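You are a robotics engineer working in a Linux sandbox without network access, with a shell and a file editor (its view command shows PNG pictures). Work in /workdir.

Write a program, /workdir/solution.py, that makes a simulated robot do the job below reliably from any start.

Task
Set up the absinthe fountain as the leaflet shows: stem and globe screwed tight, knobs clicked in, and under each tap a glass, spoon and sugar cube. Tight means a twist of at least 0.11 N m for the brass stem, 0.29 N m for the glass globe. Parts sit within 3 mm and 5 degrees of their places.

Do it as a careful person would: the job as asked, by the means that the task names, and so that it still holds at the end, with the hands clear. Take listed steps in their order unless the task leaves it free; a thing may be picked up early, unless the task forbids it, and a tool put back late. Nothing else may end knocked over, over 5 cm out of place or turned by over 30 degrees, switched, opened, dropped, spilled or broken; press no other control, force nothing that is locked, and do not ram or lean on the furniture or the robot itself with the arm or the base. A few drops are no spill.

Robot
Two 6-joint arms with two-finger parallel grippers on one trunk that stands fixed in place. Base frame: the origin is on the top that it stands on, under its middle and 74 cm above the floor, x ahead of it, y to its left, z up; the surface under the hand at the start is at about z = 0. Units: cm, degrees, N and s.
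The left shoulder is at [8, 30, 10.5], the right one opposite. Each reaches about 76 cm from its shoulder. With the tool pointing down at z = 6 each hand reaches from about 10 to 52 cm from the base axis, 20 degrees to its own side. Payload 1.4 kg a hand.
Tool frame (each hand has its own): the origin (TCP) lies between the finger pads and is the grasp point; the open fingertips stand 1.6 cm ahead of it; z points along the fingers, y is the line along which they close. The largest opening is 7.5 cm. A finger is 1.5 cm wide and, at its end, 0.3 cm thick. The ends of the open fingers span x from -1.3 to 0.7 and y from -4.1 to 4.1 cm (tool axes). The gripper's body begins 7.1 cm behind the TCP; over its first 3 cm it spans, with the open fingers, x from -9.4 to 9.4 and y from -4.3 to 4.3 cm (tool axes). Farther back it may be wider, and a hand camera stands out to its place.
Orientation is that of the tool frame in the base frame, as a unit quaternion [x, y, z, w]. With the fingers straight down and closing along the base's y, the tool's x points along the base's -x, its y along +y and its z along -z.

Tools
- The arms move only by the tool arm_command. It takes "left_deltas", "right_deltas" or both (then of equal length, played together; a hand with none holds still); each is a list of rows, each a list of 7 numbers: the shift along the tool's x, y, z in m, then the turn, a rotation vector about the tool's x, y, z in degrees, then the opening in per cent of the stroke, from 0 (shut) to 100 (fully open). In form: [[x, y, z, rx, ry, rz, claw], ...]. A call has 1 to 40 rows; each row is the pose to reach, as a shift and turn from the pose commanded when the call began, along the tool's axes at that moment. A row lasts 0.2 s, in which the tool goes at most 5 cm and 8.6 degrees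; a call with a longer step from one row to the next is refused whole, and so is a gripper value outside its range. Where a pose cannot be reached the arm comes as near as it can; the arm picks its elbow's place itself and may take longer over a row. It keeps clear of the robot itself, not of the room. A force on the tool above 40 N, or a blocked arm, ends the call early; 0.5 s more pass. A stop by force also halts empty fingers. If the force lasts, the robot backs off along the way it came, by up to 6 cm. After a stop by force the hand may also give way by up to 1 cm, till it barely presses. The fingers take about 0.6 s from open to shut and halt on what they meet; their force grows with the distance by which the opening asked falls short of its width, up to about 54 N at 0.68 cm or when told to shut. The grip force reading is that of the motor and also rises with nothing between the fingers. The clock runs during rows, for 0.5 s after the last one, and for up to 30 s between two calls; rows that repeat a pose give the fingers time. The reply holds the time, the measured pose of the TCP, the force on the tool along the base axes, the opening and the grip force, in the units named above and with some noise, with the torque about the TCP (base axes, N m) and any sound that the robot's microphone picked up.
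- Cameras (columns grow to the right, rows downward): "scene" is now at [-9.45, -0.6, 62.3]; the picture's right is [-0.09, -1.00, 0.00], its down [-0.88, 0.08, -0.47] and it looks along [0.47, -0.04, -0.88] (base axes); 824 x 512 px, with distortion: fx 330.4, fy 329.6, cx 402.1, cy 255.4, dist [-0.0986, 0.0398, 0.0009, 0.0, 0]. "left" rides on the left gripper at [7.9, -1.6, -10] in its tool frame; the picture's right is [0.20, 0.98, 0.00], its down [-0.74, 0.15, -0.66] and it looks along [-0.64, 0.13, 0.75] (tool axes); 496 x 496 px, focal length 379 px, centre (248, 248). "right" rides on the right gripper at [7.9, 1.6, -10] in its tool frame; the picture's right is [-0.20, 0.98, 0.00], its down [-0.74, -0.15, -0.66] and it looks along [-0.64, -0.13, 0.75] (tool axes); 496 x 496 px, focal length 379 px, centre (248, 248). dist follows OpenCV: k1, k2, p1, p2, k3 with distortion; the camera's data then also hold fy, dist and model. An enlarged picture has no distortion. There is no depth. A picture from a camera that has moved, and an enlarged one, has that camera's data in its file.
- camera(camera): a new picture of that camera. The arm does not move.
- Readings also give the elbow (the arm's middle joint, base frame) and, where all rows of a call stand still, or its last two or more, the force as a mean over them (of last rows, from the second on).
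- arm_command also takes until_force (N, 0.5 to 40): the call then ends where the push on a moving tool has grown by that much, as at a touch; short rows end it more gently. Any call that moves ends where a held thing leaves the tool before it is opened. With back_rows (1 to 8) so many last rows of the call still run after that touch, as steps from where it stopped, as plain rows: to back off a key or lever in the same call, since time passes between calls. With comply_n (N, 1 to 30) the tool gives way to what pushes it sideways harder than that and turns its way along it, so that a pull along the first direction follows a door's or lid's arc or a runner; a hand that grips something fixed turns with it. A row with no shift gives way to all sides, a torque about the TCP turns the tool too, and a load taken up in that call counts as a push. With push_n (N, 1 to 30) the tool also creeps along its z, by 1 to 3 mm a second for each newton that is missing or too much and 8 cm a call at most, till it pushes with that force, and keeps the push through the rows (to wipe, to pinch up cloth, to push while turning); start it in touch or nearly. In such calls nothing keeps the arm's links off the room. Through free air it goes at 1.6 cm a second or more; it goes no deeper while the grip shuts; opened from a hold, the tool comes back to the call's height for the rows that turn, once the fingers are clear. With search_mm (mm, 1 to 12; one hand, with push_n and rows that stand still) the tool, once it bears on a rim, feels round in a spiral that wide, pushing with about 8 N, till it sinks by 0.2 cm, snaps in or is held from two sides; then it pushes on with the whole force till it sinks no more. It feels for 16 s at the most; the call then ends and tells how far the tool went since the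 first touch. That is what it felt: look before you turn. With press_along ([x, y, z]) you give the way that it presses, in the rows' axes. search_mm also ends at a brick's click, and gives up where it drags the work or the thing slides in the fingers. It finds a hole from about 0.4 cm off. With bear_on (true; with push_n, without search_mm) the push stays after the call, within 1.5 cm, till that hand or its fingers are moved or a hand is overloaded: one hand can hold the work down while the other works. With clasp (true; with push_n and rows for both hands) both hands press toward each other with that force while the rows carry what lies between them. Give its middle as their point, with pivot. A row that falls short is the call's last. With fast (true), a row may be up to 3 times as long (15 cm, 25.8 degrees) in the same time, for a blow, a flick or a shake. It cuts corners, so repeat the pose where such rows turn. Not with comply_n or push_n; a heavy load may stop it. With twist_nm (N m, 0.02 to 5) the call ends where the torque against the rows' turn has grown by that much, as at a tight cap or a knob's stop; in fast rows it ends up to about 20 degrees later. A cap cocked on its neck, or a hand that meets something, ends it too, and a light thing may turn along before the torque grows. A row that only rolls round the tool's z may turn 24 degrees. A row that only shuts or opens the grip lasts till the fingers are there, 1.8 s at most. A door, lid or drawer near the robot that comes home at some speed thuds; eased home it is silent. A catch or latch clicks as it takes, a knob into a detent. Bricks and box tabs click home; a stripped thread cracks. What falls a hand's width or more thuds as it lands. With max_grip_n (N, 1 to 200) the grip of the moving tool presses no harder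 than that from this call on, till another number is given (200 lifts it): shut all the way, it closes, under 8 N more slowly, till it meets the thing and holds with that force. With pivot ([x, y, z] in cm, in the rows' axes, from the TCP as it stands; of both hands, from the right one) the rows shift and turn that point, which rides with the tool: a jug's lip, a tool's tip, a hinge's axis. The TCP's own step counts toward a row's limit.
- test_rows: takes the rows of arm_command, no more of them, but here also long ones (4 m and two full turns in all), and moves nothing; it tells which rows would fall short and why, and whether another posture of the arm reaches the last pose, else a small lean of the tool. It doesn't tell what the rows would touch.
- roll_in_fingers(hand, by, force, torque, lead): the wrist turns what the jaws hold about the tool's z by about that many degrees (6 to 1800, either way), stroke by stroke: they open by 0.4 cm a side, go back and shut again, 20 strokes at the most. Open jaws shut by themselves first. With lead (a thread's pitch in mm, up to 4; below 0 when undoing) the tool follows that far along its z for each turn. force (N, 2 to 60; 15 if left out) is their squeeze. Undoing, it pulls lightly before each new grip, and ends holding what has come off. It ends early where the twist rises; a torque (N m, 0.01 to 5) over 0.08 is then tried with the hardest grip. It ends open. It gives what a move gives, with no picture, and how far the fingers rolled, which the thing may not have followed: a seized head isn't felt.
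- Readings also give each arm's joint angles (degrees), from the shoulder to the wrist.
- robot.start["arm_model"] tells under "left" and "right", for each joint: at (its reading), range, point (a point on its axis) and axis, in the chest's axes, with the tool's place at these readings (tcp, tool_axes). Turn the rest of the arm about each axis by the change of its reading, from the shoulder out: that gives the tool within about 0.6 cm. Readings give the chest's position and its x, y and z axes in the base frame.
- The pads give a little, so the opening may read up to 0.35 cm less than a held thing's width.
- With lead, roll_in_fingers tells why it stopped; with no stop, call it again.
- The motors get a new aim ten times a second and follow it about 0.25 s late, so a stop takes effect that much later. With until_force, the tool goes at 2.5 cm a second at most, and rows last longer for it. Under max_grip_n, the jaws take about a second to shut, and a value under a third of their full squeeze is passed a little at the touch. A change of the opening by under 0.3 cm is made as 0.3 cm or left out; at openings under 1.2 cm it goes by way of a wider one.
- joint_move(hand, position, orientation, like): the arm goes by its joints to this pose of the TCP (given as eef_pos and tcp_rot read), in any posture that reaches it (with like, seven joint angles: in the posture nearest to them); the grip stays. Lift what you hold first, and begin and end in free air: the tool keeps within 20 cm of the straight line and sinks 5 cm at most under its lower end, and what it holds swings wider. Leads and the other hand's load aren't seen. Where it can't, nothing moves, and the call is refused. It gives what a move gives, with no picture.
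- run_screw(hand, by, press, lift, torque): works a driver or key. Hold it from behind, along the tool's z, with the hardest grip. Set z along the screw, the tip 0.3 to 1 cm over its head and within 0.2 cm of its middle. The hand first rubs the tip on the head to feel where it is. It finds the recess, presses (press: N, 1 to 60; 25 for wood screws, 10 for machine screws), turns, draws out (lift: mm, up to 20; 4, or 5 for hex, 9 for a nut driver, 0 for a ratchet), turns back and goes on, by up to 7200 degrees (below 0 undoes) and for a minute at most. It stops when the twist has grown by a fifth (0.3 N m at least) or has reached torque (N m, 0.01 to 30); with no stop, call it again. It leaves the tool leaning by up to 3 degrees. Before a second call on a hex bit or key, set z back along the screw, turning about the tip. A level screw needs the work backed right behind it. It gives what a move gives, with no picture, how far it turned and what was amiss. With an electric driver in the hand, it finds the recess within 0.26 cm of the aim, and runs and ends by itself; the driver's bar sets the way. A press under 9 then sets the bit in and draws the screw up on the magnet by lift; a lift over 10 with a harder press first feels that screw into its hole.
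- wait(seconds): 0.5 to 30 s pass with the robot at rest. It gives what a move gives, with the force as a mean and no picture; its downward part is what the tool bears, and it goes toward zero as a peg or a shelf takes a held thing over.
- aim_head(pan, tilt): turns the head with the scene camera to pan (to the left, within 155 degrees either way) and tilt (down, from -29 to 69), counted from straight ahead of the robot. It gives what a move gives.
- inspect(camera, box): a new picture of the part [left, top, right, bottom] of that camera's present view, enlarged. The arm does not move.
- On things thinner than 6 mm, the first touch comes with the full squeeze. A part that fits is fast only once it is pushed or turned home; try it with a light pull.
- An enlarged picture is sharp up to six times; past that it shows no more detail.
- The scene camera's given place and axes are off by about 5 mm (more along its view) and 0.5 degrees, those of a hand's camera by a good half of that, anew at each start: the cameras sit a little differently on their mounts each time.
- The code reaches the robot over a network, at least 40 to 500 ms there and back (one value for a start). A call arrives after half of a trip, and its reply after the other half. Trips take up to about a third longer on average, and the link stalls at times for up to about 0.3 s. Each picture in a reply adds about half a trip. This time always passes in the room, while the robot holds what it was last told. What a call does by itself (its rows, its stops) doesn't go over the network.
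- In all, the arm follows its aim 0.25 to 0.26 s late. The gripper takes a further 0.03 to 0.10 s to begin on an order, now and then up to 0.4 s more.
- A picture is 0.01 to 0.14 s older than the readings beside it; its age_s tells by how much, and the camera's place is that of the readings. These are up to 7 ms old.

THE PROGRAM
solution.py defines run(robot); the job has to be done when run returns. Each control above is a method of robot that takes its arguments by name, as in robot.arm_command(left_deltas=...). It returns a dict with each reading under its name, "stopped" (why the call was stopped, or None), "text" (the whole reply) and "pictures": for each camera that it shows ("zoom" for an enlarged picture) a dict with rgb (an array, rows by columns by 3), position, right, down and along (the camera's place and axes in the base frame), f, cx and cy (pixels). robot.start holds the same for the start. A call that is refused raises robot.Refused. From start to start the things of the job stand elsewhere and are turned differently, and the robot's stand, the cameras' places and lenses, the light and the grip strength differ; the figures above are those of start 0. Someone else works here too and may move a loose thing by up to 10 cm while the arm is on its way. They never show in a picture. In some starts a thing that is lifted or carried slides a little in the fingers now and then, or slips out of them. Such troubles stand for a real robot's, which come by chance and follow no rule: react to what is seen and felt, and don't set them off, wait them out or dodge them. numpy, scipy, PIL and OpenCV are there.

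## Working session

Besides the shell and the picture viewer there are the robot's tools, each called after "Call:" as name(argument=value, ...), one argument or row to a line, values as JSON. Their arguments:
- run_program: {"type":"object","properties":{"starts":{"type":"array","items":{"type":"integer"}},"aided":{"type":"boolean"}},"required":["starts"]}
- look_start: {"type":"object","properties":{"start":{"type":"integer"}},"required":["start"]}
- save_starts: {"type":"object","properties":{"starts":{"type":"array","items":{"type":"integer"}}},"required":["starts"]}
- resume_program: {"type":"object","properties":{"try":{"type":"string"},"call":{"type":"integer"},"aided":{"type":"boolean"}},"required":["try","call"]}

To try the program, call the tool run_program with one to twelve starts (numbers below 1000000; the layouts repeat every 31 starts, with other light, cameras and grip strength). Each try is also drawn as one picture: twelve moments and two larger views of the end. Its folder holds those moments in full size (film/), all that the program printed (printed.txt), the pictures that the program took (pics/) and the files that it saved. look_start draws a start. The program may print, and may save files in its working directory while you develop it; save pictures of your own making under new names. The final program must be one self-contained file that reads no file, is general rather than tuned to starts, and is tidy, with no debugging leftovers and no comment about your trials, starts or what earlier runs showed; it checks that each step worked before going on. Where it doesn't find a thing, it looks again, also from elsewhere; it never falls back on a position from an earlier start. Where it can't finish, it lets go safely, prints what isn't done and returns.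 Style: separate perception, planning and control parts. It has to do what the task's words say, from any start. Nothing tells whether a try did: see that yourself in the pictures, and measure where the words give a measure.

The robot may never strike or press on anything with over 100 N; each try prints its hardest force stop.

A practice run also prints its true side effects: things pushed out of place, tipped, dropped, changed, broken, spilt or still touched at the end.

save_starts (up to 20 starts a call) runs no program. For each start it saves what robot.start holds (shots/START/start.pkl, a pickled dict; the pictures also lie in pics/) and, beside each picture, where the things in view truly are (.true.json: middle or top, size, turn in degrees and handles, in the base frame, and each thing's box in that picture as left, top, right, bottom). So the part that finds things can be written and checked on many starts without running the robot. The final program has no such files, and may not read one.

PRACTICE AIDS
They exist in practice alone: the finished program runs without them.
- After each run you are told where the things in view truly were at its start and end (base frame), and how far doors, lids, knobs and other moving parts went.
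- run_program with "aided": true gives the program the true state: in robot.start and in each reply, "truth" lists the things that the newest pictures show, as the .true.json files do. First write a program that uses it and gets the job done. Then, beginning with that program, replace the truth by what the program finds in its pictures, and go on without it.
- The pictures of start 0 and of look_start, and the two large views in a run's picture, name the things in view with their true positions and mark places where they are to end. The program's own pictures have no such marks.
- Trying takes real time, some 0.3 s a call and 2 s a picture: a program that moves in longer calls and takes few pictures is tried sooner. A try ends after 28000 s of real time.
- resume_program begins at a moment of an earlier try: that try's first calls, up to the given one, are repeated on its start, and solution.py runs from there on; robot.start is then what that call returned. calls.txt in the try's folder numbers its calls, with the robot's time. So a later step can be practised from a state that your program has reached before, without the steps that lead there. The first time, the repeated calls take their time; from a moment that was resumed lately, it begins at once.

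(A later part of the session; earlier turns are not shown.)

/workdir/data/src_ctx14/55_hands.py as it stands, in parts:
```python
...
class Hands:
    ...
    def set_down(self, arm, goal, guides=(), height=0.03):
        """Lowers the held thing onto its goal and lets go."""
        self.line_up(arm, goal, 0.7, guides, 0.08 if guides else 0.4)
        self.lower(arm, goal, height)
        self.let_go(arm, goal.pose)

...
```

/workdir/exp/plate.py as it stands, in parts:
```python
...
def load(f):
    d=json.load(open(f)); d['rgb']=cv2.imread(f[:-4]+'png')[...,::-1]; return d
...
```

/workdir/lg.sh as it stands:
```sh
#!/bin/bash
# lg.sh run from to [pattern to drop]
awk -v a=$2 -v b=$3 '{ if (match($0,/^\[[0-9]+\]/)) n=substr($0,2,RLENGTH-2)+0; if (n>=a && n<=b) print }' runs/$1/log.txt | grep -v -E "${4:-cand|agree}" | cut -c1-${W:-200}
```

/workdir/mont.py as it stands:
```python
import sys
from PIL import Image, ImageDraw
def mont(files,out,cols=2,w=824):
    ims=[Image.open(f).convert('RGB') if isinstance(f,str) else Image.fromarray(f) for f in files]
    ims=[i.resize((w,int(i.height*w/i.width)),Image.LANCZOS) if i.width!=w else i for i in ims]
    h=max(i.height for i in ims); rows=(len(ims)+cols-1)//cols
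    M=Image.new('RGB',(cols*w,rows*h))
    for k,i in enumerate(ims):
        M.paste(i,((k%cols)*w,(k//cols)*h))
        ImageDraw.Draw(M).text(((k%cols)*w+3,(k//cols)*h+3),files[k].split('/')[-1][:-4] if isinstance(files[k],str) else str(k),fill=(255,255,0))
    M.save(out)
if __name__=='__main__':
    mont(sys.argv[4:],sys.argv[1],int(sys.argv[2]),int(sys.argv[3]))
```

```bash
cd /workdir && ls runs/061_start101/fits | sed -n '1,400p' | tr '\n' ' ' | cut -c1-1500; python mont.py /tmp/t.png 1 1300 runs/061_start101/fits/0318.jpg runs/061_start101/fits/0332.jpg runs/061_start101/fits/0345.jpg; W=170 ./lg.sh 061_start101 345 470 agree | head -150
```

```text
0010.jpg 0024.jpg 0045.jpg 0047.jpg 0049.jpg 0051.jpg 0053.jpg 0060.jpg 0069.jpg 0073.jpg 0080.jpg 0085.jpg 0094.jpg 0174.jpg 0181.jpg 0191.jpg 0194.jpg 0200.jpg 0207.jpg 0216.jpg 0219.jpg 0221.jpg 0223.jpg 0225.jpg 0227.jpg 0229.jpg 0232.jpg 0233.jpg 0237.jpg 0246.jpg 0248.jpg 0255.jpg 0261.jpg 0270.jpg 0278.jpg 0283.jpg 0289.jpg 0298.jpg 0304.jpg 0315.jpg 0318.jpg 0325.jpg 0332.jpg 0345.jpg 0430.jpg 0441.jpg 0445.jpg 0452.jpg 0461.jpg 0464.jpg 0467.jpg 0468.jpg 0534.jpg 0544.jpg 0546.jpg 0550.jpg 0557.jpg 0566.jpg 0569.jpg 0572.jpg 0573.jpg 0686.jpg 0689.jpg 0693.jpg 0705.jpg 0708.jpg 0715.jpg 0724.jpg 0730.jpg 0733.jpg 0737.jpg 0743.jpg 0745.jpg 0748.jpg 0749.jpg 1005.jpg 1009.jpg 1339.jpg 1342.jpg 
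[345]    fit 0.4s spoon 0.47/0.00 mv 0.45,3.7; tool [ 0.  0. -0.  0. -0.  0.]
[345]   ^ at fill>insert>bring>take>reach
[345] SETBACK the spoon is not where it was
[345] == PLACE spoon cpu 129
[345] look again ['spoon']
[347]     revise spoon 0.00 seen 0.00  
[347]    cand spoon 0.00 [29.4  8.5  0.1]
[348]     revise spoon 0.00 seen 0.00  
[348]    cand spoon 0.00 [33.7  7.   0.1]
[348]    cand spoon 0.00 [28.5 19.3  0.1]
[348]    cand spoon 0.00 [29.5  5.6  0.1]
[348] rise left 
[349] park left
[350] rise right 
[350] park right
[352]    cand spoon 0.00 [39.8  2.   1.7]
[353]     revise spoon 0.31 seen 0.21  
[353]    cand spoon 0.00 [44.1  2.1  1.7]
[353]     revise spoon 0.00 seen 0.00  
[353]    cand spoon 0.00 [42.1  2.   0.1]
[354]     revise spoon 0.00 seen 0.00  
[354]    cand spoon 0.00 [29.4  8.5  0.1]
[356]    cand spoon 0.00 [50.4  2.5  0.1]
[357]    cand spoon 0.00 [39.8  2.   1.7]
[357]     revise spoon 0.39 seen 0.30  
[357]    cand spoon 0.00 [50.3  7.1  0.1]
[358]     revise spoon 0.13 seen 1.00  
[358]    cand spoon 0.36 [51.  80.3  1.7]
[362]    cand spoon 0.00 [50.8  2.4  0.1]
[363]     revise spoon 0.00 seen 0.00  
[363]    cand spoon 0.00 [41.4  3.4  0.1]
[363]    cand spoon 0.00 [49.3  2.3  1.7]
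[363]    cand spoon 0.36 [49.2  6.8  1.7]
[367]    cand spoon 0.00 [50.   2.2  0.1]
[368]     revise spoon 0.00 seen 0.00  
[368]    cand spoon 0.00 [41.4  0.7  0.1]
[369]     revise spoon 0.44 seen 0.35  
[369]    cand spoon 0.00 [50.2  6.7  0.1]
[369]    cand spoon 0.00 [48.5  2.3  1.7]
[369] park right
[371]    cand spoon 0.35 [43.3 18.6  1.7]
[371]    cand spoon 0.00 [50.4 21.6  0.1]
[371]    cand spoon 0.00 [46.8 20.3  0.1]
[372]     revise spoon 0.17 seen 0.79  
[372]    cand spoon 0.34 [47.6 21.1  1.7]
[372] park right
[374]    cand spoon 0.32 [43.5 16.6  1.7]
[375]     revise spoon 0.19 seen 0.91  
[375]    cand spoon 0.31 [47.3 19.3  1.7]
[375]    cand spoon 0.00 [51.1 18.6  0.1]
[375]    cand spoon 0.00 [47.3 16.9  0.1]
[375] park right
[378]    cand spoon 0.00 [50.3  0.9  0.1]
[379]    cand spoon 0.38 [48.9  7.1  1.7]
[379]    cand spoon 0.00 [50.1  5.3  0.1]
[380]     revise spoon 0.58 seen 0.15 MOVED 1.07,7.7 
[380]    cand spoon 0.00 [55.5  9.8  0.4]
[380] park right
[382] park left
[385]    cand spoon 0.00 [37.4 -0.2  0.1]
[385]    cand spoon 0.00 [38.2  0.8  0.1]
[385]    cand spoon 0.00 [33.5  1.6  0.1]
[385]    cand spoon 0.19 [49.  -2.   1.7]
[385] park left
[388]     revise spoon 0.00 seen 0.00  
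[388]    cand spoon 0.00 [37.1 47.4  1.7]
[388]    cand spoon 0.00 [36.8 46.3  1.7]
[388]    cand spoon 0.00 [28.6 22.   0.1]
[388]    cand spoon 0.00 [28.3 23.8  0.1]
[388] park left
[390]    cand spoon 0.32 [ 35.6 -49.4   0.1]
[390]    cand spoon 0.28 [ 37.7 -50.3   0.1]
[390]    cand spoon 0.26 [  0.6 -64.2   1.7]
[390]    cand spoon 0.25 [ 35.  -49.    1.7]
[390] park right
[394]     revise spoon 0.15 seen 0.11  
[394]    cand spoon 0.00 [31.7 24.4  0.1]
[394]    cand spoon 0.00 [32.8 24.6  0.1]
[394]    cand spoon 0.00 [37.6 24.1  0.1]
[394]    cand spoon 0.00 [37.5 42.1  0.1]
[394] park left
[398]    cand spoon 0.00 [49.6  3.7  0.1]
[398]    cand spoon 0.00 [49.7  8.2  0.1]
[399]     revise spoon 0.26 seen 0.95  
[399]    cand spoon 0.16 [52.7  4.   1.7]
[400]     revise spoon 0.26 seen 0.32  
[400]    cand spoon 0.00 [54.8  6.3  0.1]
[400] park right
[403] park right
[406]     revise spoon 0.00 seen 0.00  
[406]    cand spoon 0.00 [29.1  3.8  0.1]
[407]     revise spoon 0.00 seen 0.00  
[407]    cand spoon 0.00 [30.1  4.9  0.1]
[407]    cand spoon 0.00 [29.7  8.7  0.1]
[407]    cand spoon 0.00 [33.8  7.   0.1]
[407] park right
[410]     revise spoon 0.14 seen 1.00  
[410]    cand spoon 0.38 [55.6 94.3  0.1]
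[411]     revise spoon 0.23 seen 1.00  
[411]    cand spoon 0.43 [50.3 96.4  1.7]
[412]     revise spoon 0.16 seen 1.00  
[412]    cand spoon 0.36 [50.2 93.3  1.7]
[412]     revise spoon 0.13 seen 1.00  
[412]    cand spoon 0.34 [ 53.4 100.    0.1]
[412] park left
[415]    cand spoon 0.00 [28.7  0.8  0.1]
[415]    cand spoon 0.17 [29.1  2.4  0.1]
[415]    cand spoon 0.00 [28.4  3.7  0.1]
[415]    cand spoon 0.00 [28.4  2.2  0.1]
[415] park right
[418]    cand spoon 0.22 [29.8 94.   0.1]
[418]    cand spoon 0.18 [29.3 93.3  0.1]
[418]    cand spoon 0.18 [27.6 91.9  1.7]
[418]    cand spoon 0.12 [29.3 96.5  0.1]
[418] park right
[422]     revise spoon 0.05 seen 0.71  
[422]    cand spoon 0.33 [  5.  -23.3   1.7]
[423]     revise spoon 0.10 seen 0.99  
[423]    cand spoon 0.30 [ 38.6 -49.7   1.7]
[423]    cand spoon 0.32 [ 40.3 -46.1   1.7]
[423]    cand spoon 0.29 [ 27.7 -49.8   1.7]
[423] still missing ['spoon']
[426] park left
[427] take spoon[48.9  2.5  1.7] right tilt 42 at [-0.  -7.4  0.7]
[427] reach spoon[48.9  2.5  1.7] right tilt 42 at [-0.  -7.4  0.7] 
[430]    fit 0.5s spoon 0.73/0.77 mv 0.08,0.1; tool [ 0.04 -0.08  0.09  0.13  0.05  0.2 ]
[437]    width 0.94
[441]    fit 0.2s spoon 0.62 mv 0.19,0.4;
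[441]    fit 0.4s spoon 0.69/0.62 mv 0.13,0.4; tool [-0.05 -0.01  0.04  0.09 -0.03 -0.01]
[441]     revise spoon 0.66 seen 1.37   w 0.94
[441] carry right goal[32.7  2.2 12.2]
[443] line_up right goal[32.7  2.2 12.2] 0.70 
[445]    fit 0.1s spoon 0.44 mv 0.40,1.6;
[445]     revise spoon 0.45 seen 0.51   w 0.94
[445]    fit 0.9s base 0.82/0.84 mv 0.01,0.0; stem 0.59/0.72 mv 0.04,0.0; glass 0.00/0.62 mv 0.02,0.0; spoon 0.00/0.00 mv 0.19,0.2; tool [-0.16 -0.11  0.03 -0.13  0.14  0
[445]     revise spoon 0.45 seen 0.51   w 0.94
[452]    fit 0.2s spoon 0.00 mv 0.00,0.0;
[452]     revise spoon 0.33 seen 0.50   w 0.94
[452]    fit 0.9s base 0.82/0.85 mv 0.01,0.1; stem 0.53/0.74 mv 0.03,0.1; glass 0.00/0.59 mv 0.01,0.1; spoon 0.00/0.00 mv 0.09,0.1; tool [-0.09  0.02  0.   -0.08  0.07  0
[452]     revise spoon 0.33 seen 0.50   w 0.94
[452] lower right goal[32.7  2.2 12.2] 0.10
[457] let_go right
[461]    fit 1.5s base 0.80/0.85 mv 0.03,0.2; stem 0.00/0.72 mv 0.07,0.2; glass 0.00/0.60 mv 0.04,0.2; glass 0.71/0.00 mv 0.04,0.2; spoon 0.00/0.00 mv 0.03,0.2; tool [-0.
[461]     revise stem 0.73 seen 0.78 MOVED 0.02,0.2 
[461]     revise glass 0.63 seen 0.88 MOVED 0.04,0.2 
[461]     revise glass 0.71 seen 0.86 MOVED 0.01,0.1 
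[461]     revise spoon 0.62 seen 0.67 MOVED 0.36,2.1 
[461] examine spoon
[461] close_views spoon[30.4  2.2 12.4] 
[461] park right
```

View /tmp/t.png

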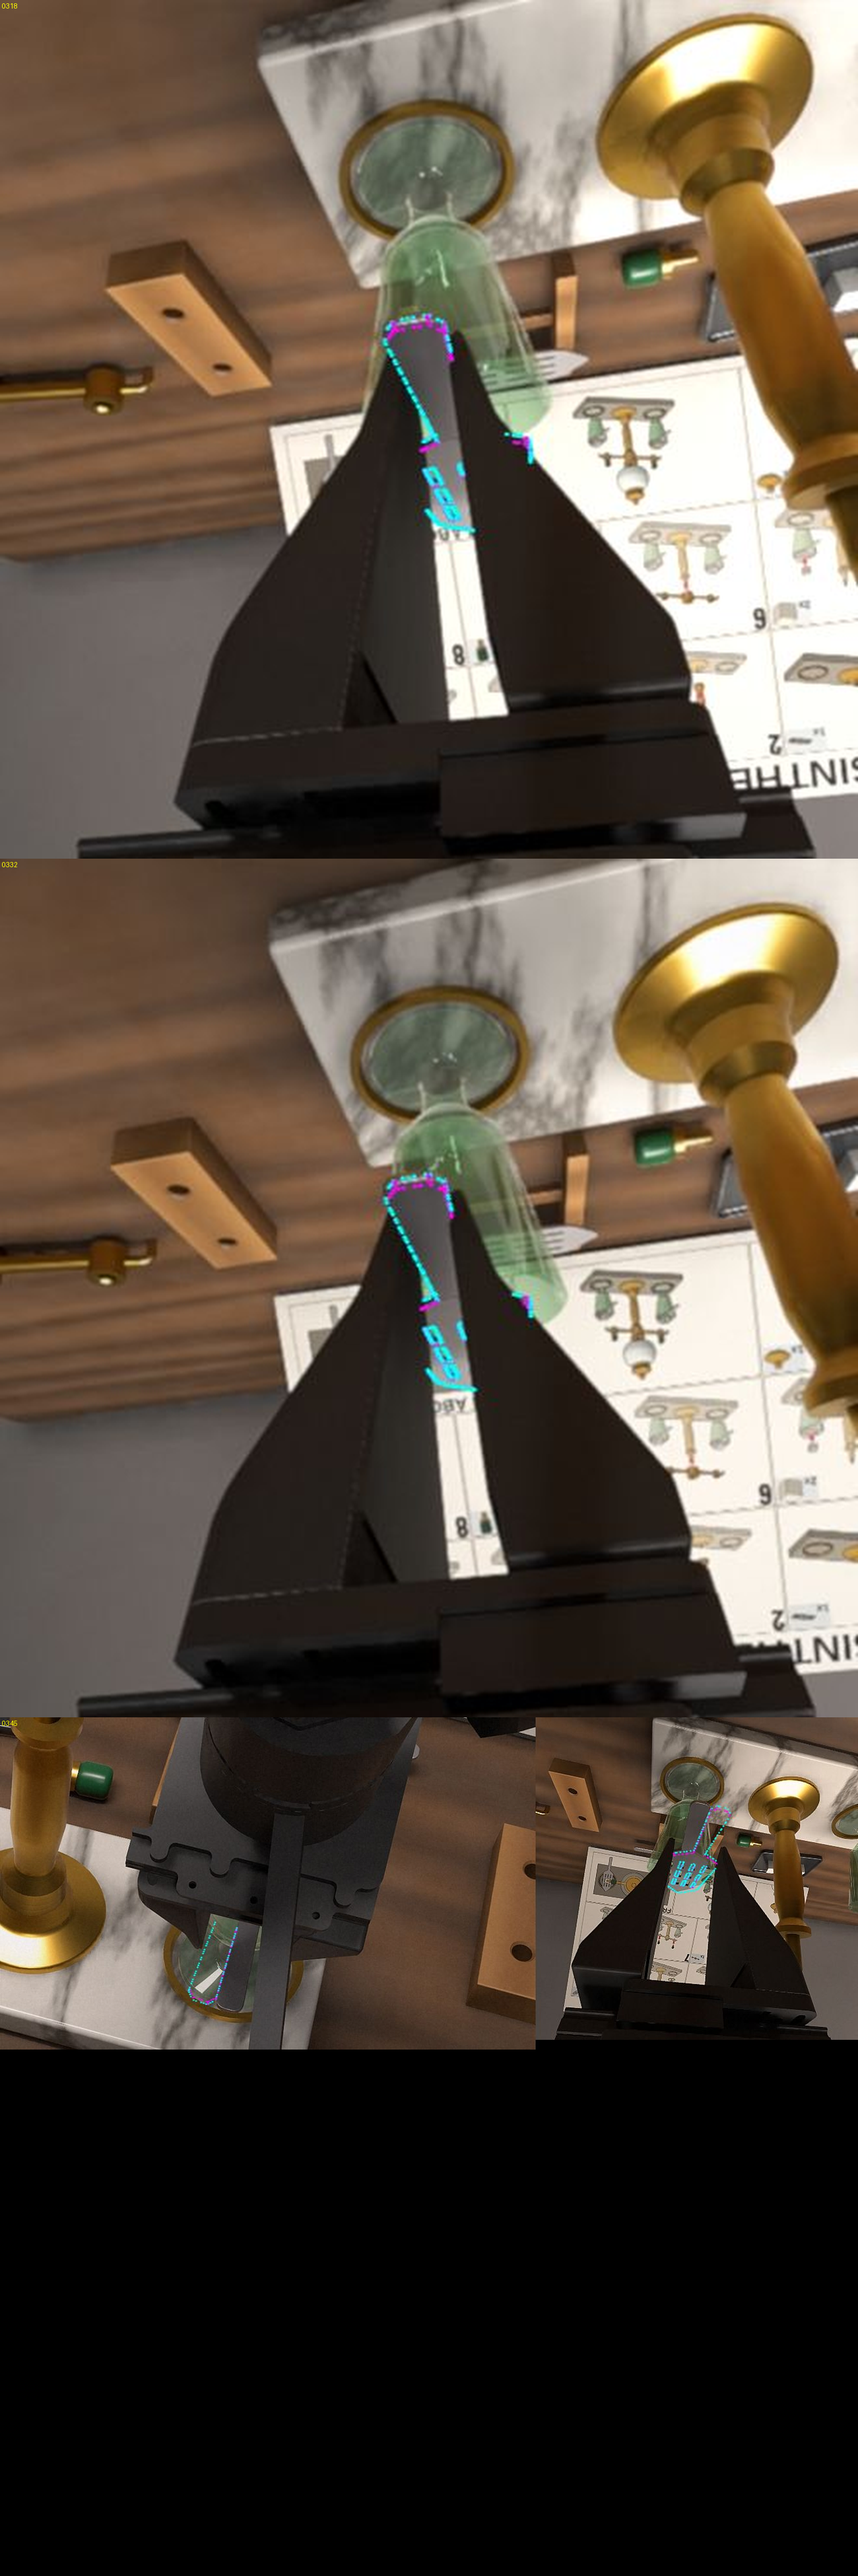

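```bash
cd /workdir && W=170 ./lg.sh 061_start104 328 502 | head -150
```

```text
[328]    fit 1.1s base 0.84/0.85 mv 0.05,0.2; stem 0.00/0.48 mv 0.07,0.3; glass 0.67/0.00 mv 0.03,0.2; glass 0.54/0.66 mv 0.11,0.2; tool [-0.06 -0.03 -0.06  0.05  0.19 -0
[328]     revise stem 0.64 seen 0.09 MOVED 0.00,0.2 
[328]     revise glass 0.66 seen 0.94 MOVED 0.03,0.2 
[328]     revise glass 0.64 seen 1.20 MOVED 0.00,0.1 
[328]
        REVIEW
        stem [-0.01 -0.02 -0.07]0.0
        glass [ 0.11 -0.05  0.  ]0.0
        glass [ 0.12 -0.08  0.  ]0.0
[328] == PLACE spoon cpu 183
[330] park left
[330] take spoon[ 49.  -57.1   1.7] right tilt 12 at [0.  0.4 1.8]
[330] reach spoon[ 49.  -57.1   1.7] right tilt 12 at [0.  0.4 1.8] 
[333]    fit 0.3s spoon 0.00/0.75 mv 0.27,0.2; tool [-0.06  0.01  0.16 -0.09 -0.09 -0.02]
[339]    width 3.25
[343]    fit 0.1s spoon 0.73 mv 0.14,1.0;
[343]    fit 0.1s spoon 0.00/0.73 mv 0.13,1.0; tool [ 0.  0.  0.  0. -0.  0.]
[343]     revise spoon 0.74 seen 0.88   w 3.25
[343] carry right goal[ 49.  -55.    1.6]
[344] set_down right goal[ 49.  -55.    1.6]
[344] line_up right goal[ 49.  -55.    1.6] 0.70  0.40
[346]    fit 0.2s spoon 0.73 mv 0.04,0.2;
[346]    fit 0.1s spoon 0.00/0.73 mv 0.04,0.2; tool [ 0.  0.  0. -0.  0. -0.]
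[346]     revise spoon 0.74 seen 0.87   w 3.25
[353]    fit 0.1s spoon 0.75 mv 0.02,0.5;
[353]    fit 0.1s spoon 0.00/0.75 mv 0.02,0.5; tool [ 0.  0.  0.  0.  0. -0.]
[353]     revise spoon 0.76 seen 0.87   w 3.25
[353] lower right goal[ 49.  -55.    1.6] 0.03
[358] let_go right 
[362] park left
[362] take spoon[ 49.  -57.3   1.7] right tilt 12 at [0.  0.4 1.8]
[362] reach spoon[ 49.  -57.3   1.7] right tilt 12 at [0.  0.4 1.8] 
[365]    fit 0.2s spoon 0.00/0.76 mv 0.22,0.3; tool [-0.03  0.03  0.14 -0.12 -0.09 -0.02]
[373]   ^ at fill>insert>bring>take>shut_on
[373] SETBACK the spoon is not where it was
[373] let_go right
[375] == PLACE spoon cpu 193
[375] look again ['spoon']
[376] rise left 
[376] park left
[376] rise right 
[377] park right
[380]     revise spoon 0.73 seen 0.88 MOVED 0.41,2.6 
[380] measure spoon[ 50.8 -59.8   0.4]
[380] park left
[383]    fit 0.6s spoon 0.79/0.50 mv 0.28,0.5; tool [-0.3   0.18  0.16 -0.05 -0.26  0.35]
[386]    fit 0.4s spoon 0.72/0.00 mv 0.14,0.3; tool [ 0.  0.  0. -0.  0.  0.]
[386]     revise spoon 0.76 seen 2.99 MOVED 1.96,2.2 
[386] still missing []
[388] park left
[388] take spoon[ 43.2 -57.1   1.7] right tilt 12 at [ 0.  -6.7  0.9]
[388] reach spoon[ 43.2 -57.1   1.7] right tilt 12 at [ 0.  -6.7  0.9] 
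[391]    fit 0.6s spoon 0.77/0.80 mv 0.10,0.4; tool [-0.13 -0.1   0.1  -0.01 -0.01 -0.12]
[398]    width 0.91
[401]    fit 0.2s spoon 0.79 mv 0.22,0.4;
[401]    fit 0.3s spoon 0.79/0.79 mv 0.25,0.5; tool [-0.02 -0.02  0.   -0.05  0.04 -0.05]
[401]     revise spoon 0.79 seen 1.11   w 0.91
[401] carry right goal[ 32.4 -49.6  12.2]
[402] line_up right goal[ 32.4 -49.6  12.2] 0.70 
[404]    fit 0.1s spoon 0.79 mv 0.10,0.3;
[404]    fit 0.8s base 0.63/0.87 mv 0.01,0.1; stem 0.00/0.00 mv 0.00,0.1; glass 0.73/0.00 mv 0.01,0.1; spoon 0.77/0.79 mv 0.18,0.4; tool [ 0.05 -0.08 -0.05  0.02  0.27 -0
[404]     revise spoon 0.78 seen 0.86   w 0.91
[410]    fit 0.1s spoon 0.79 mv 0.10,0.3;
[410]    fit 0.9s base 0.65/0.88 mv 0.00,0.0; stem 0.00/0.00 mv 0.00,0.0; glass 0.76/0.81 mv 0.01,0.0; spoon 0.73/0.79 mv 0.10,0.2; tool [-0.01 -0.1  -0.03  0.07  0.17 -0
[410]     revise spoon 0.77 seen 0.90   w 0.91
[410] lower right goal[ 32.4 -49.6  12.2] 0.10
[412] let_go right
[416]    fit 1.3s base 0.84/0.87 mv 0.03,0.1; stem 0.00/0.00 mv 0.02,0.1; glass 0.65/0.00 mv 0.04,0.1; glass 0.60/0.85 mv 0.08,0.2; spoon 0.73/0.81 mv 0.07,0.2; tool [-0.
[416]     revise stem 0.00 seen 0.00  
[416]     revise glass 0.67 seen 0.81 MOVED 0.01,0.0 
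[416]     revise glass 0.65 seen 0.54 MOVED 0.03,0.4 
[416]     revise spoon 0.72 seen 0.94 MOVED 0.02,0.0 
[416]
        REVIEW
        stem [-0.01 -0.02 -0.07]0.0
        glass [ 0.11 -0.02  0.  ]0.1
        glass [ 0.16 -0.09  0.  ]0.2
        spoon [ 0.07 -0.    0.  ]0.1
[416] == PLACE spoon cpu 260
[418] park left
[418] take spoon[ 49.7 -58.8   1.7] right tilt 12 at [0.  0.4 1.8]
[418] reach spoon[ 49.7 -58.8   1.7] right tilt 12 at [0.  0.4 1.8] 
[421]    fit 0.3s spoon 0.00/0.76 mv 0.20,0.4; tool [-0.03  0.    0.07 -0.04 -0.04 -0.01]
[424] NOTE ['right hand out of reach, approached as far as the arm can: row 1 (row 1: joint 6 at its end (1 is at the shoulder); short by 0.5 cm and 1.0 degrees)']
[426] NOTE ['right hand out of reach, approached as far as the arm can: row 1 (row 1: joint 6 at its end (1 is at the shoulder); short by 0.5 cm and 1.0 degrees)']
[428] NOTE ['right hand out of reach, approached as far as the arm can: row 2 (row 2: joint 6 at its end (1 is at the shoulder); short by 0.4 cm and 1.0 degrees)']
[429]   ^ at fill>insert>bring>take>shut_on
[429] SETBACK the spoon is not where it was
[429] let_go right
[431] == PLACE spoon cpu 262
[431] look again ['spoon']
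[433]     revise spoon 0.06 seen 0.15  
[433] rise left 
[433] park left
[433] rise right 
[434] park right
[437]     revise spoon 0.00 seen 0.00  
[437]     revise spoon 0.83 seen 0.10 MOVED 0.15,2.2 
[437]     revise spoon 0.49 seen 1.00  
[441]     revise spoon 0.48 seen 0.18  
[441]     revise spoon 0.49 seen 1.00  
[441]     revise spoon 0.48 seen 0.18  
[441]     revise spoon 0.49 seen 1.00  
[441] measure spoon[ 51.3 -59.5   0.1]
[441] park left
[442]       OFF [0.83 0.63 0.65] dq [ 0.9 -0.1 -1.1  0.1 -0.4  0.7] None
[446]    fit 0.8s spoon 0.00/0.54 mv 0.88,7.7; tool [ 0.09 -0.02  0.16  0.11  0.19 -0.05]
[449]    fit 0.4s spoon 0.00/0.51 mv 0.19,2.2; tool [-0.09  0.02  0.1   0.14 -0.1  -0.75]
[449]     revise spoon 0.76 seen 2.93 MOVED 0.98,13.7 
[455] still missing []
[459] park left
[459] take spoon[ 49.9 -59.2   1.7] right tilt 12 at [0.  0.4 1.8]
[459] reach spoon[ 49.9 -59.2   1.7] right tilt 12 at [0.  0.4 1.8] 
[463]    fit 0.3s spoon 0.00/0.78 mv 0.23,0.2; tool [-0.04  0.02  0.05 -0.05 -0.13 -0.03]
[465] NOTE ['right hand out of reach, approached as far as the arm can: row 3 (row 3: joint 6 at its end (1 is at the shoulder); short by 0.6 cm and 1.0 degrees)']
[467] NOTE ['right hand out of reach, approached as far as the arm can: row 1 (row 1: joint 6 at its end (1 is at the shoulder); short by 0.3 cm and 1.0 degrees)']
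[471]    width 3.22
[475]    fit 0.1s spoon 0.76 mv 0.18,2.0;
[475]    fit 0.1s spoon 0.00/0.76 mv 0.17,2.0; tool [-0.  0.  0.  0. -0. -0.]
[475]     revise spoon 0.77 seen 0.86   w 3.22
[475]   ^ at fill>insert>bring
[475] SETBACK no way was found to bring the spoon to its place
[475] rise right 3.00
[478]    fit 0.1s spoon 0.71 mv 0.06,0.1;
[478]    fit 0.1s spoon 0.00/0.71 mv 0.06,0.1; tool [ 0.  0.  0. -0.  0. -0.]
[478]     revise spoon 0.72 seen 0.85   w 3.22
[478] == PLACE spoon cpu 336
[478] carry right goal[ 12.9 -49.4  12.2]
[479] set_down right goal[ 12.9 -49.4  12.2]
[479] line_up right goal[ 12.9 -49.4  12.2] 0.70  0.40
[481]    fit 0.2s spoon 0.72 mv 0.13,0.5;
[481]    fit 0.4s spoon 0.00/0.72 mv 0.11,0.6; tool [ 0.  0.  0. -0. -0. -0.]
[481]     revise spoon 0.67 seen 1.03   w 3.22
[488]    fit 0.1s spoon 0.71 mv 0.03,0.5;
[488]    fit 0.3s spoon 0.00/0.71 mv 0.02,0.5; tool [ 0.  0.  0.  0.  0. -0.]
[488]     revise spoon 0.63 seen 1.00   w 3.22
[488] lower right goal[ 12.9 -49.4  12.2] 0.03
[493] let_go right 
[497] park left
[497] take spoon[ 11.4 -51.2  12.3] right tilt 12 at [ 0.  -6.7  0.9]
[497] reach spoon[ 11.4 -51.2  12.3] right tilt 12 at [ 0.  -6.7  0.9] 
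[500]    fit 0.6s spoon 0.00/0.00 mv 0.00,0.0; tool [ 0.  0. -0.  0.  0. -0.]
[500]   ^ at fill>insert>bring>take>reach
[500] SETBACK the spoon is not where it was
[500] == PLACE spoon cpu 341
[500] look again ['spoon']
[502] rise left 
[502] park left
[502] rise right 
```

View /workdir/runs/061_start104/film.png

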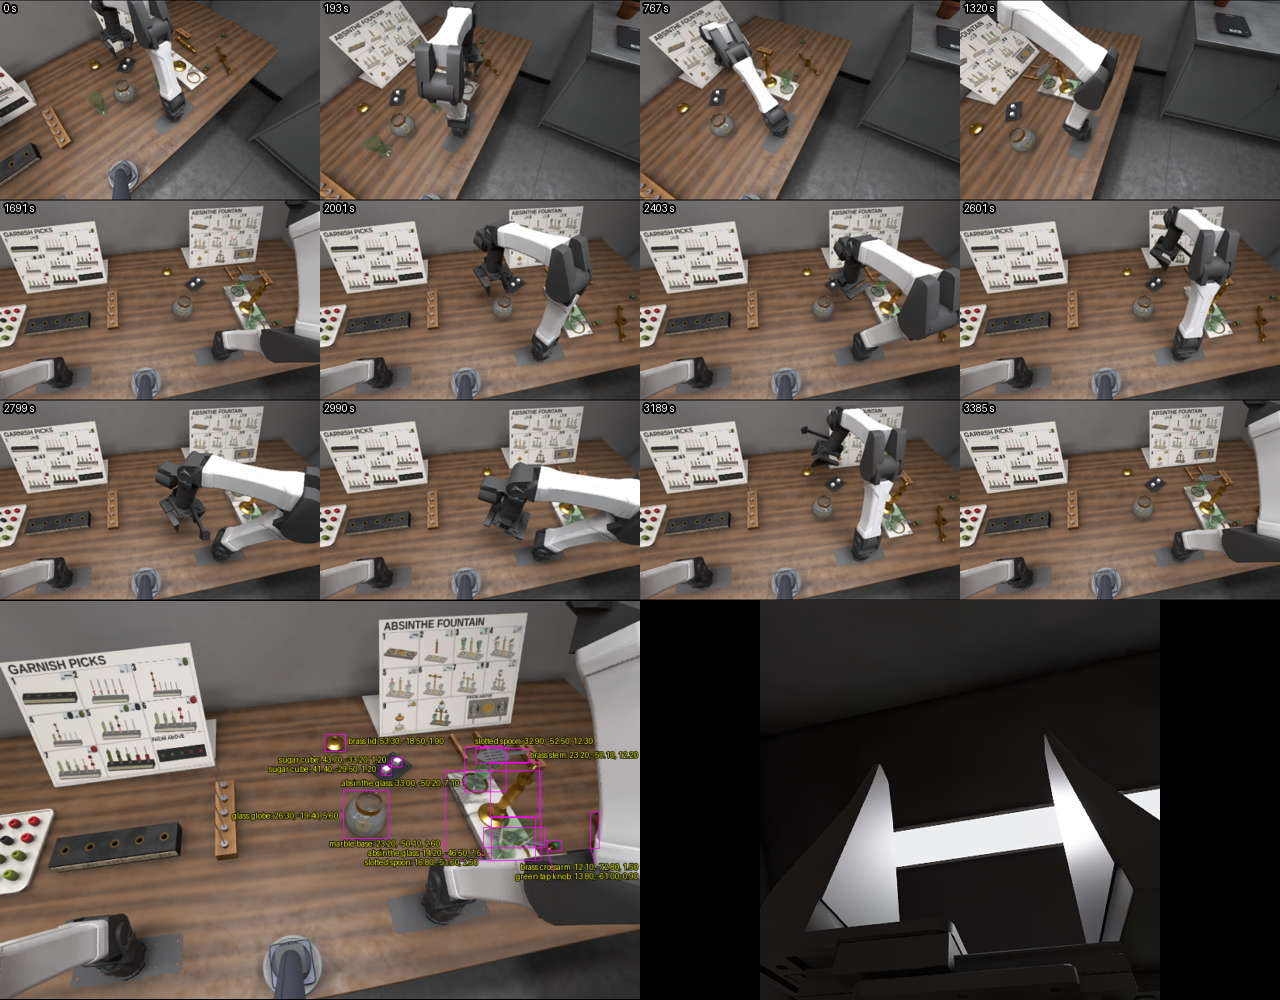

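```bash
cd /workdir && python mont.py /tmp/t.png 2 800 runs/061_start104/fits/0481.jpg runs/061_start104/fits/0488.jpg runs/061_start104/fits/0500.jpg runs/061_start104/fits/0365.jpg; ls runs/061_start104/pics | sed -n '1,2000p' | awk -F_ '$1>=495 && $1<=506' | head; grep -l "take spoon.*at \[ *-\?0\. *0\.[0-9] *1\.[0-9]\]" runs/*/log.txt; grep -c "set_down.* 12.2\]" runs/0[4-6]*/log.txt | grep -v ':0'
```

```text
496_scene.json
496_scene.png
497_zoom.json
497_zoom.png
499_scene.json
499_scene.png
500_zoom.json
500_zoom.png
502_scene.json
502_scene.png
runs/061_start104/log.txt
runs/042_start1/log.txt:1
runs/042_start5/log.txt:1
runs/047_start10/log.txt:1
runs/047_start8/log.txt:1
runs/049_start14/log.txt:1
runs/049_start3/log.txt:1
runs/050_start6/log.txt:1
runs/052_start1/log.txt:1
runs/054_start20/log.txt:1
runs/056_start25/log.txt:1
runs/058_start55/log.txt:1
runs/060_start94/log.txt:1
runs/061_start100/log.txt:1
runs/061_start101/log.txt:3
runs/061_start104/log.txt:1
```

View /tmp/t.png

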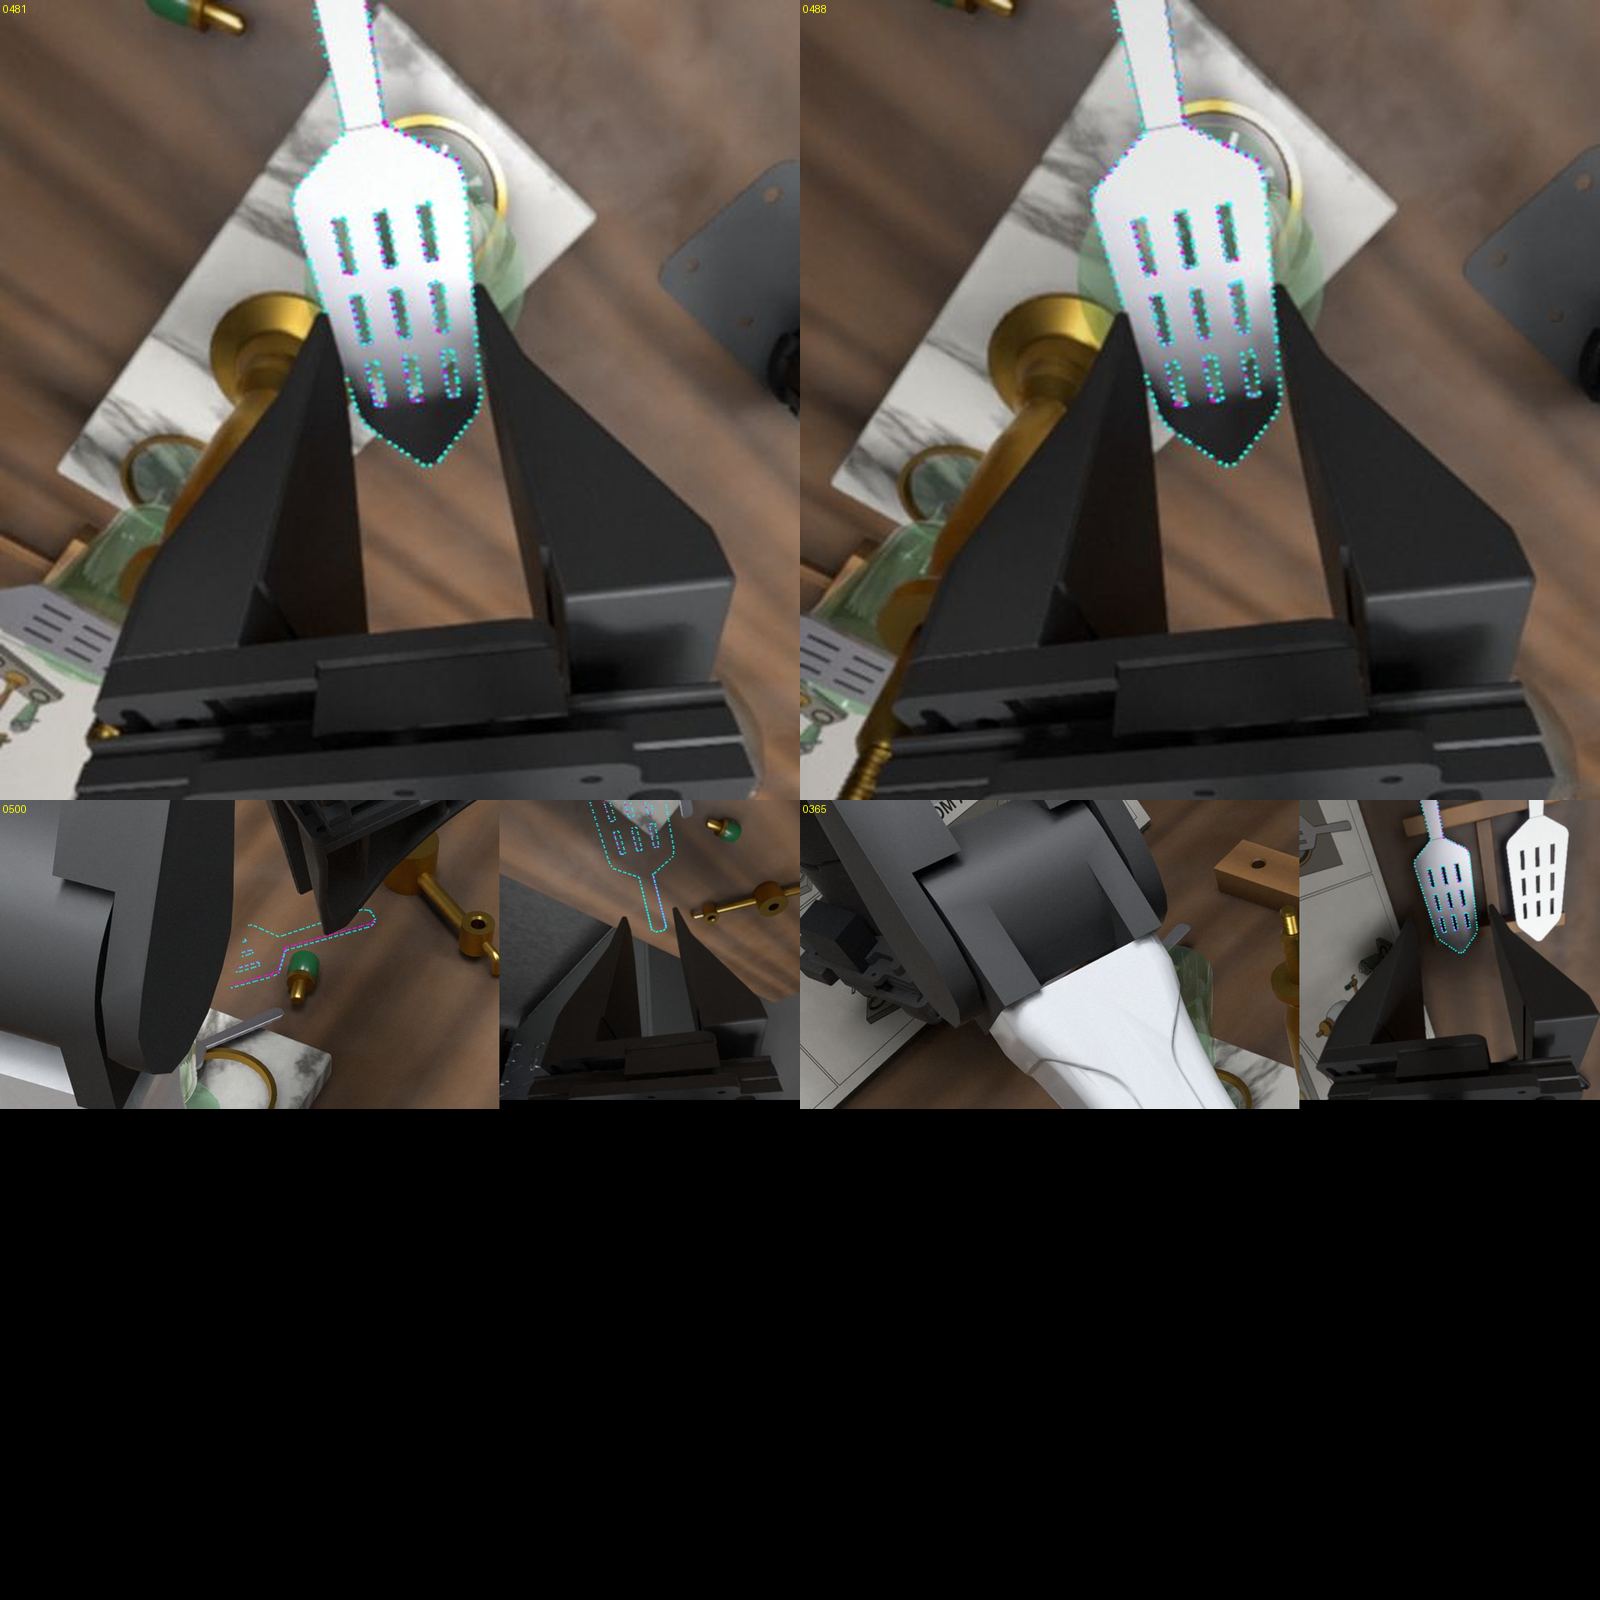

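```bash
cd /workdir && sed -n '486,502p' runs/061_start104/calls.txt | cut -c1-200; python mont.py /tmp/t.png 2 800 runs/061_start104/pics/496_scene.png runs/061_start104/pics/499_scene.png runs/061_start104/pics/502_scene.png runs/061_start104/pics/487_zoom.png; ls runs/061_start104/pics | awk -F_ '$1>=484 && $1<=506' | grep png | tr '\n' ' '; cat > /tmp/mv.py <<'E'
import pickle,sys,numpy as np
np.set_printoptions(precision=1,suppress=True,linewidth=200)
f=open(sys.argv[1]+'/moves.pkl','rb')
while 1:
    try: m=pickle.load(f)
    except EOFError: break
    if int(sys.argv[2])<=m[0]<=int(sys.argv[3]): print(m[0],m[1],m[2],'from',m[4],'to',m[5][-1],'got',m[6],len(m[5]),m[7])
E
python /tmp/mv.py runs/061_start104 486 500
```

```text
486 1074.1 s arm_command
487 1074.3 s inspect
488 1074.7 s camera
489 1077.5 s arm_command
490 1078.7 s arm_command
491 1079.9 s arm_command
492 1081.0 s arm_command
493 1082.2 s arm_command
494 1089.0 s arm_command
495 1091.0 s arm_command
496 1091.3 s inspect
497 1092.2 s inspect
498 1101.1 s arm_command
499 1101.4 s inspect
500 1102.0 s camera
501 1103.0 s inspect
502 1103.8 s inspect
484_scene.png 485_zoom.png 486_zoom.png 489_scene.png 490_zoom.png 491_right.png 493_zoom.png 494_right.png 496_scene.png 497_zoom.png 499_scene.png 500_zoom.png 502_scene.png 503_zoom.png 504_zoom.png 486 right spoon from [-47.8 -21.2 119.8  79.5  10.7 -98.8] to [-47.8 -21.2 119.9  79.7  10.9 -98.9] got [-47.7 -21.2 119.9  79.5  10.8 -98.9] 2 [0.1, 0.2, 0.2]
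489 right spoon from [-47.7 -21.2 119.9  79.5  10.8 -98.9] to [-48.3 -21.4 121.5  78.2  10.4 -99.3] got [-48.3 -21.6 121.5  78.2  10.7 -99.6] 5 [1.7, -0.2, 1.2]
490 right spoon from [-48.3 -21.6 121.5  78.2  10.7 -99.6] to [-48.3 -21.4 121.5  78.2  10.4 -99.3] got [-48.4 -21.5 121.4  78.2  10.7 -99.4] 2 [1.7, -0.9, 1.0]
491 right spoon from [-48.4 -21.5 121.4  78.2  10.7 -99.4] to [-48.3 -21.4 121.5  78.2  10.4 -99.3] got [-48.3 -21.5 121.4  78.2  10.7 -99.3] 2 [0.1, 0.4, -0.3]
492 right spoon from [-48.3 -21.5 121.4  78.2  10.7 -99.3] to [-48.3 -21.4 121.5  78.2  10.4 -99.3] got [-48.5 -21.5 121.4  78.   10.4 -99.2] 2 [0.8, 0.2, 1.2]
493 right spoon from [-48.5 -21.5 121.4  78.   10.4 -99.2] to [-48.3 -21.4 121.5  78.2  10.4 -99.3] got [-48.3 -21.4 121.4  78.   10.4 -99.1] 2 [-0.6, 0.8, 1.9]
494 right spoon from [-48.3 -21.4 121.4  78.   10.4 -99.1] to [-48.3 -21.4 121.4  78.   10.4 -99.1] got [-48.4 -21.5 121.5  77.8  10.  -99.3] 3 [0.2, -0.3, 1.3]
495 right None from [-48.4 -21.5 121.5  77.8  10.  -99.3] to [-46.8 -20.9 114.8  84.2  10.1 -97.7] got [-46.9 -20.6 115.3  84.2   9.6 -98. ] 6 [-1.1, -0.3, -0.5]
498 right None from [-46.9 -20.6 115.3  84.2   9.6 -98. ] to [-84.6  -7.  103.3  75.3   8.5  45.2] got [-84.3  -7.4 103.5  75.6   8.7  45. ] 35 [1.1, 2.1, -1.2]Traceback (most recent call last):
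  File "/workdir/mont.py", line 13, in <module>
    mont(sys.argv[4:],sys.argv[1],int(sys.argv[2]),int(sys.argv[3]))
    ~~~~^^^^^^^^^^^^^^^^^^^^^^^^^^^^^^^^^^^^^^^^^^^^^^^^^^^^^^^^^^^^
  File "/workdir/mont.py", line 4, in mont
    ims=[Image.open(f).convert('RGB') if isinstance(f,str) else Image.fromarray(f) for f in files]
         ~~~~~~~~~~^^^
    fp = builtins.open(filename, "rb")
FileNotFoundError: [Errno 2] No such file or directory: 'runs/061_start104/pics/487_zoom.png'
```

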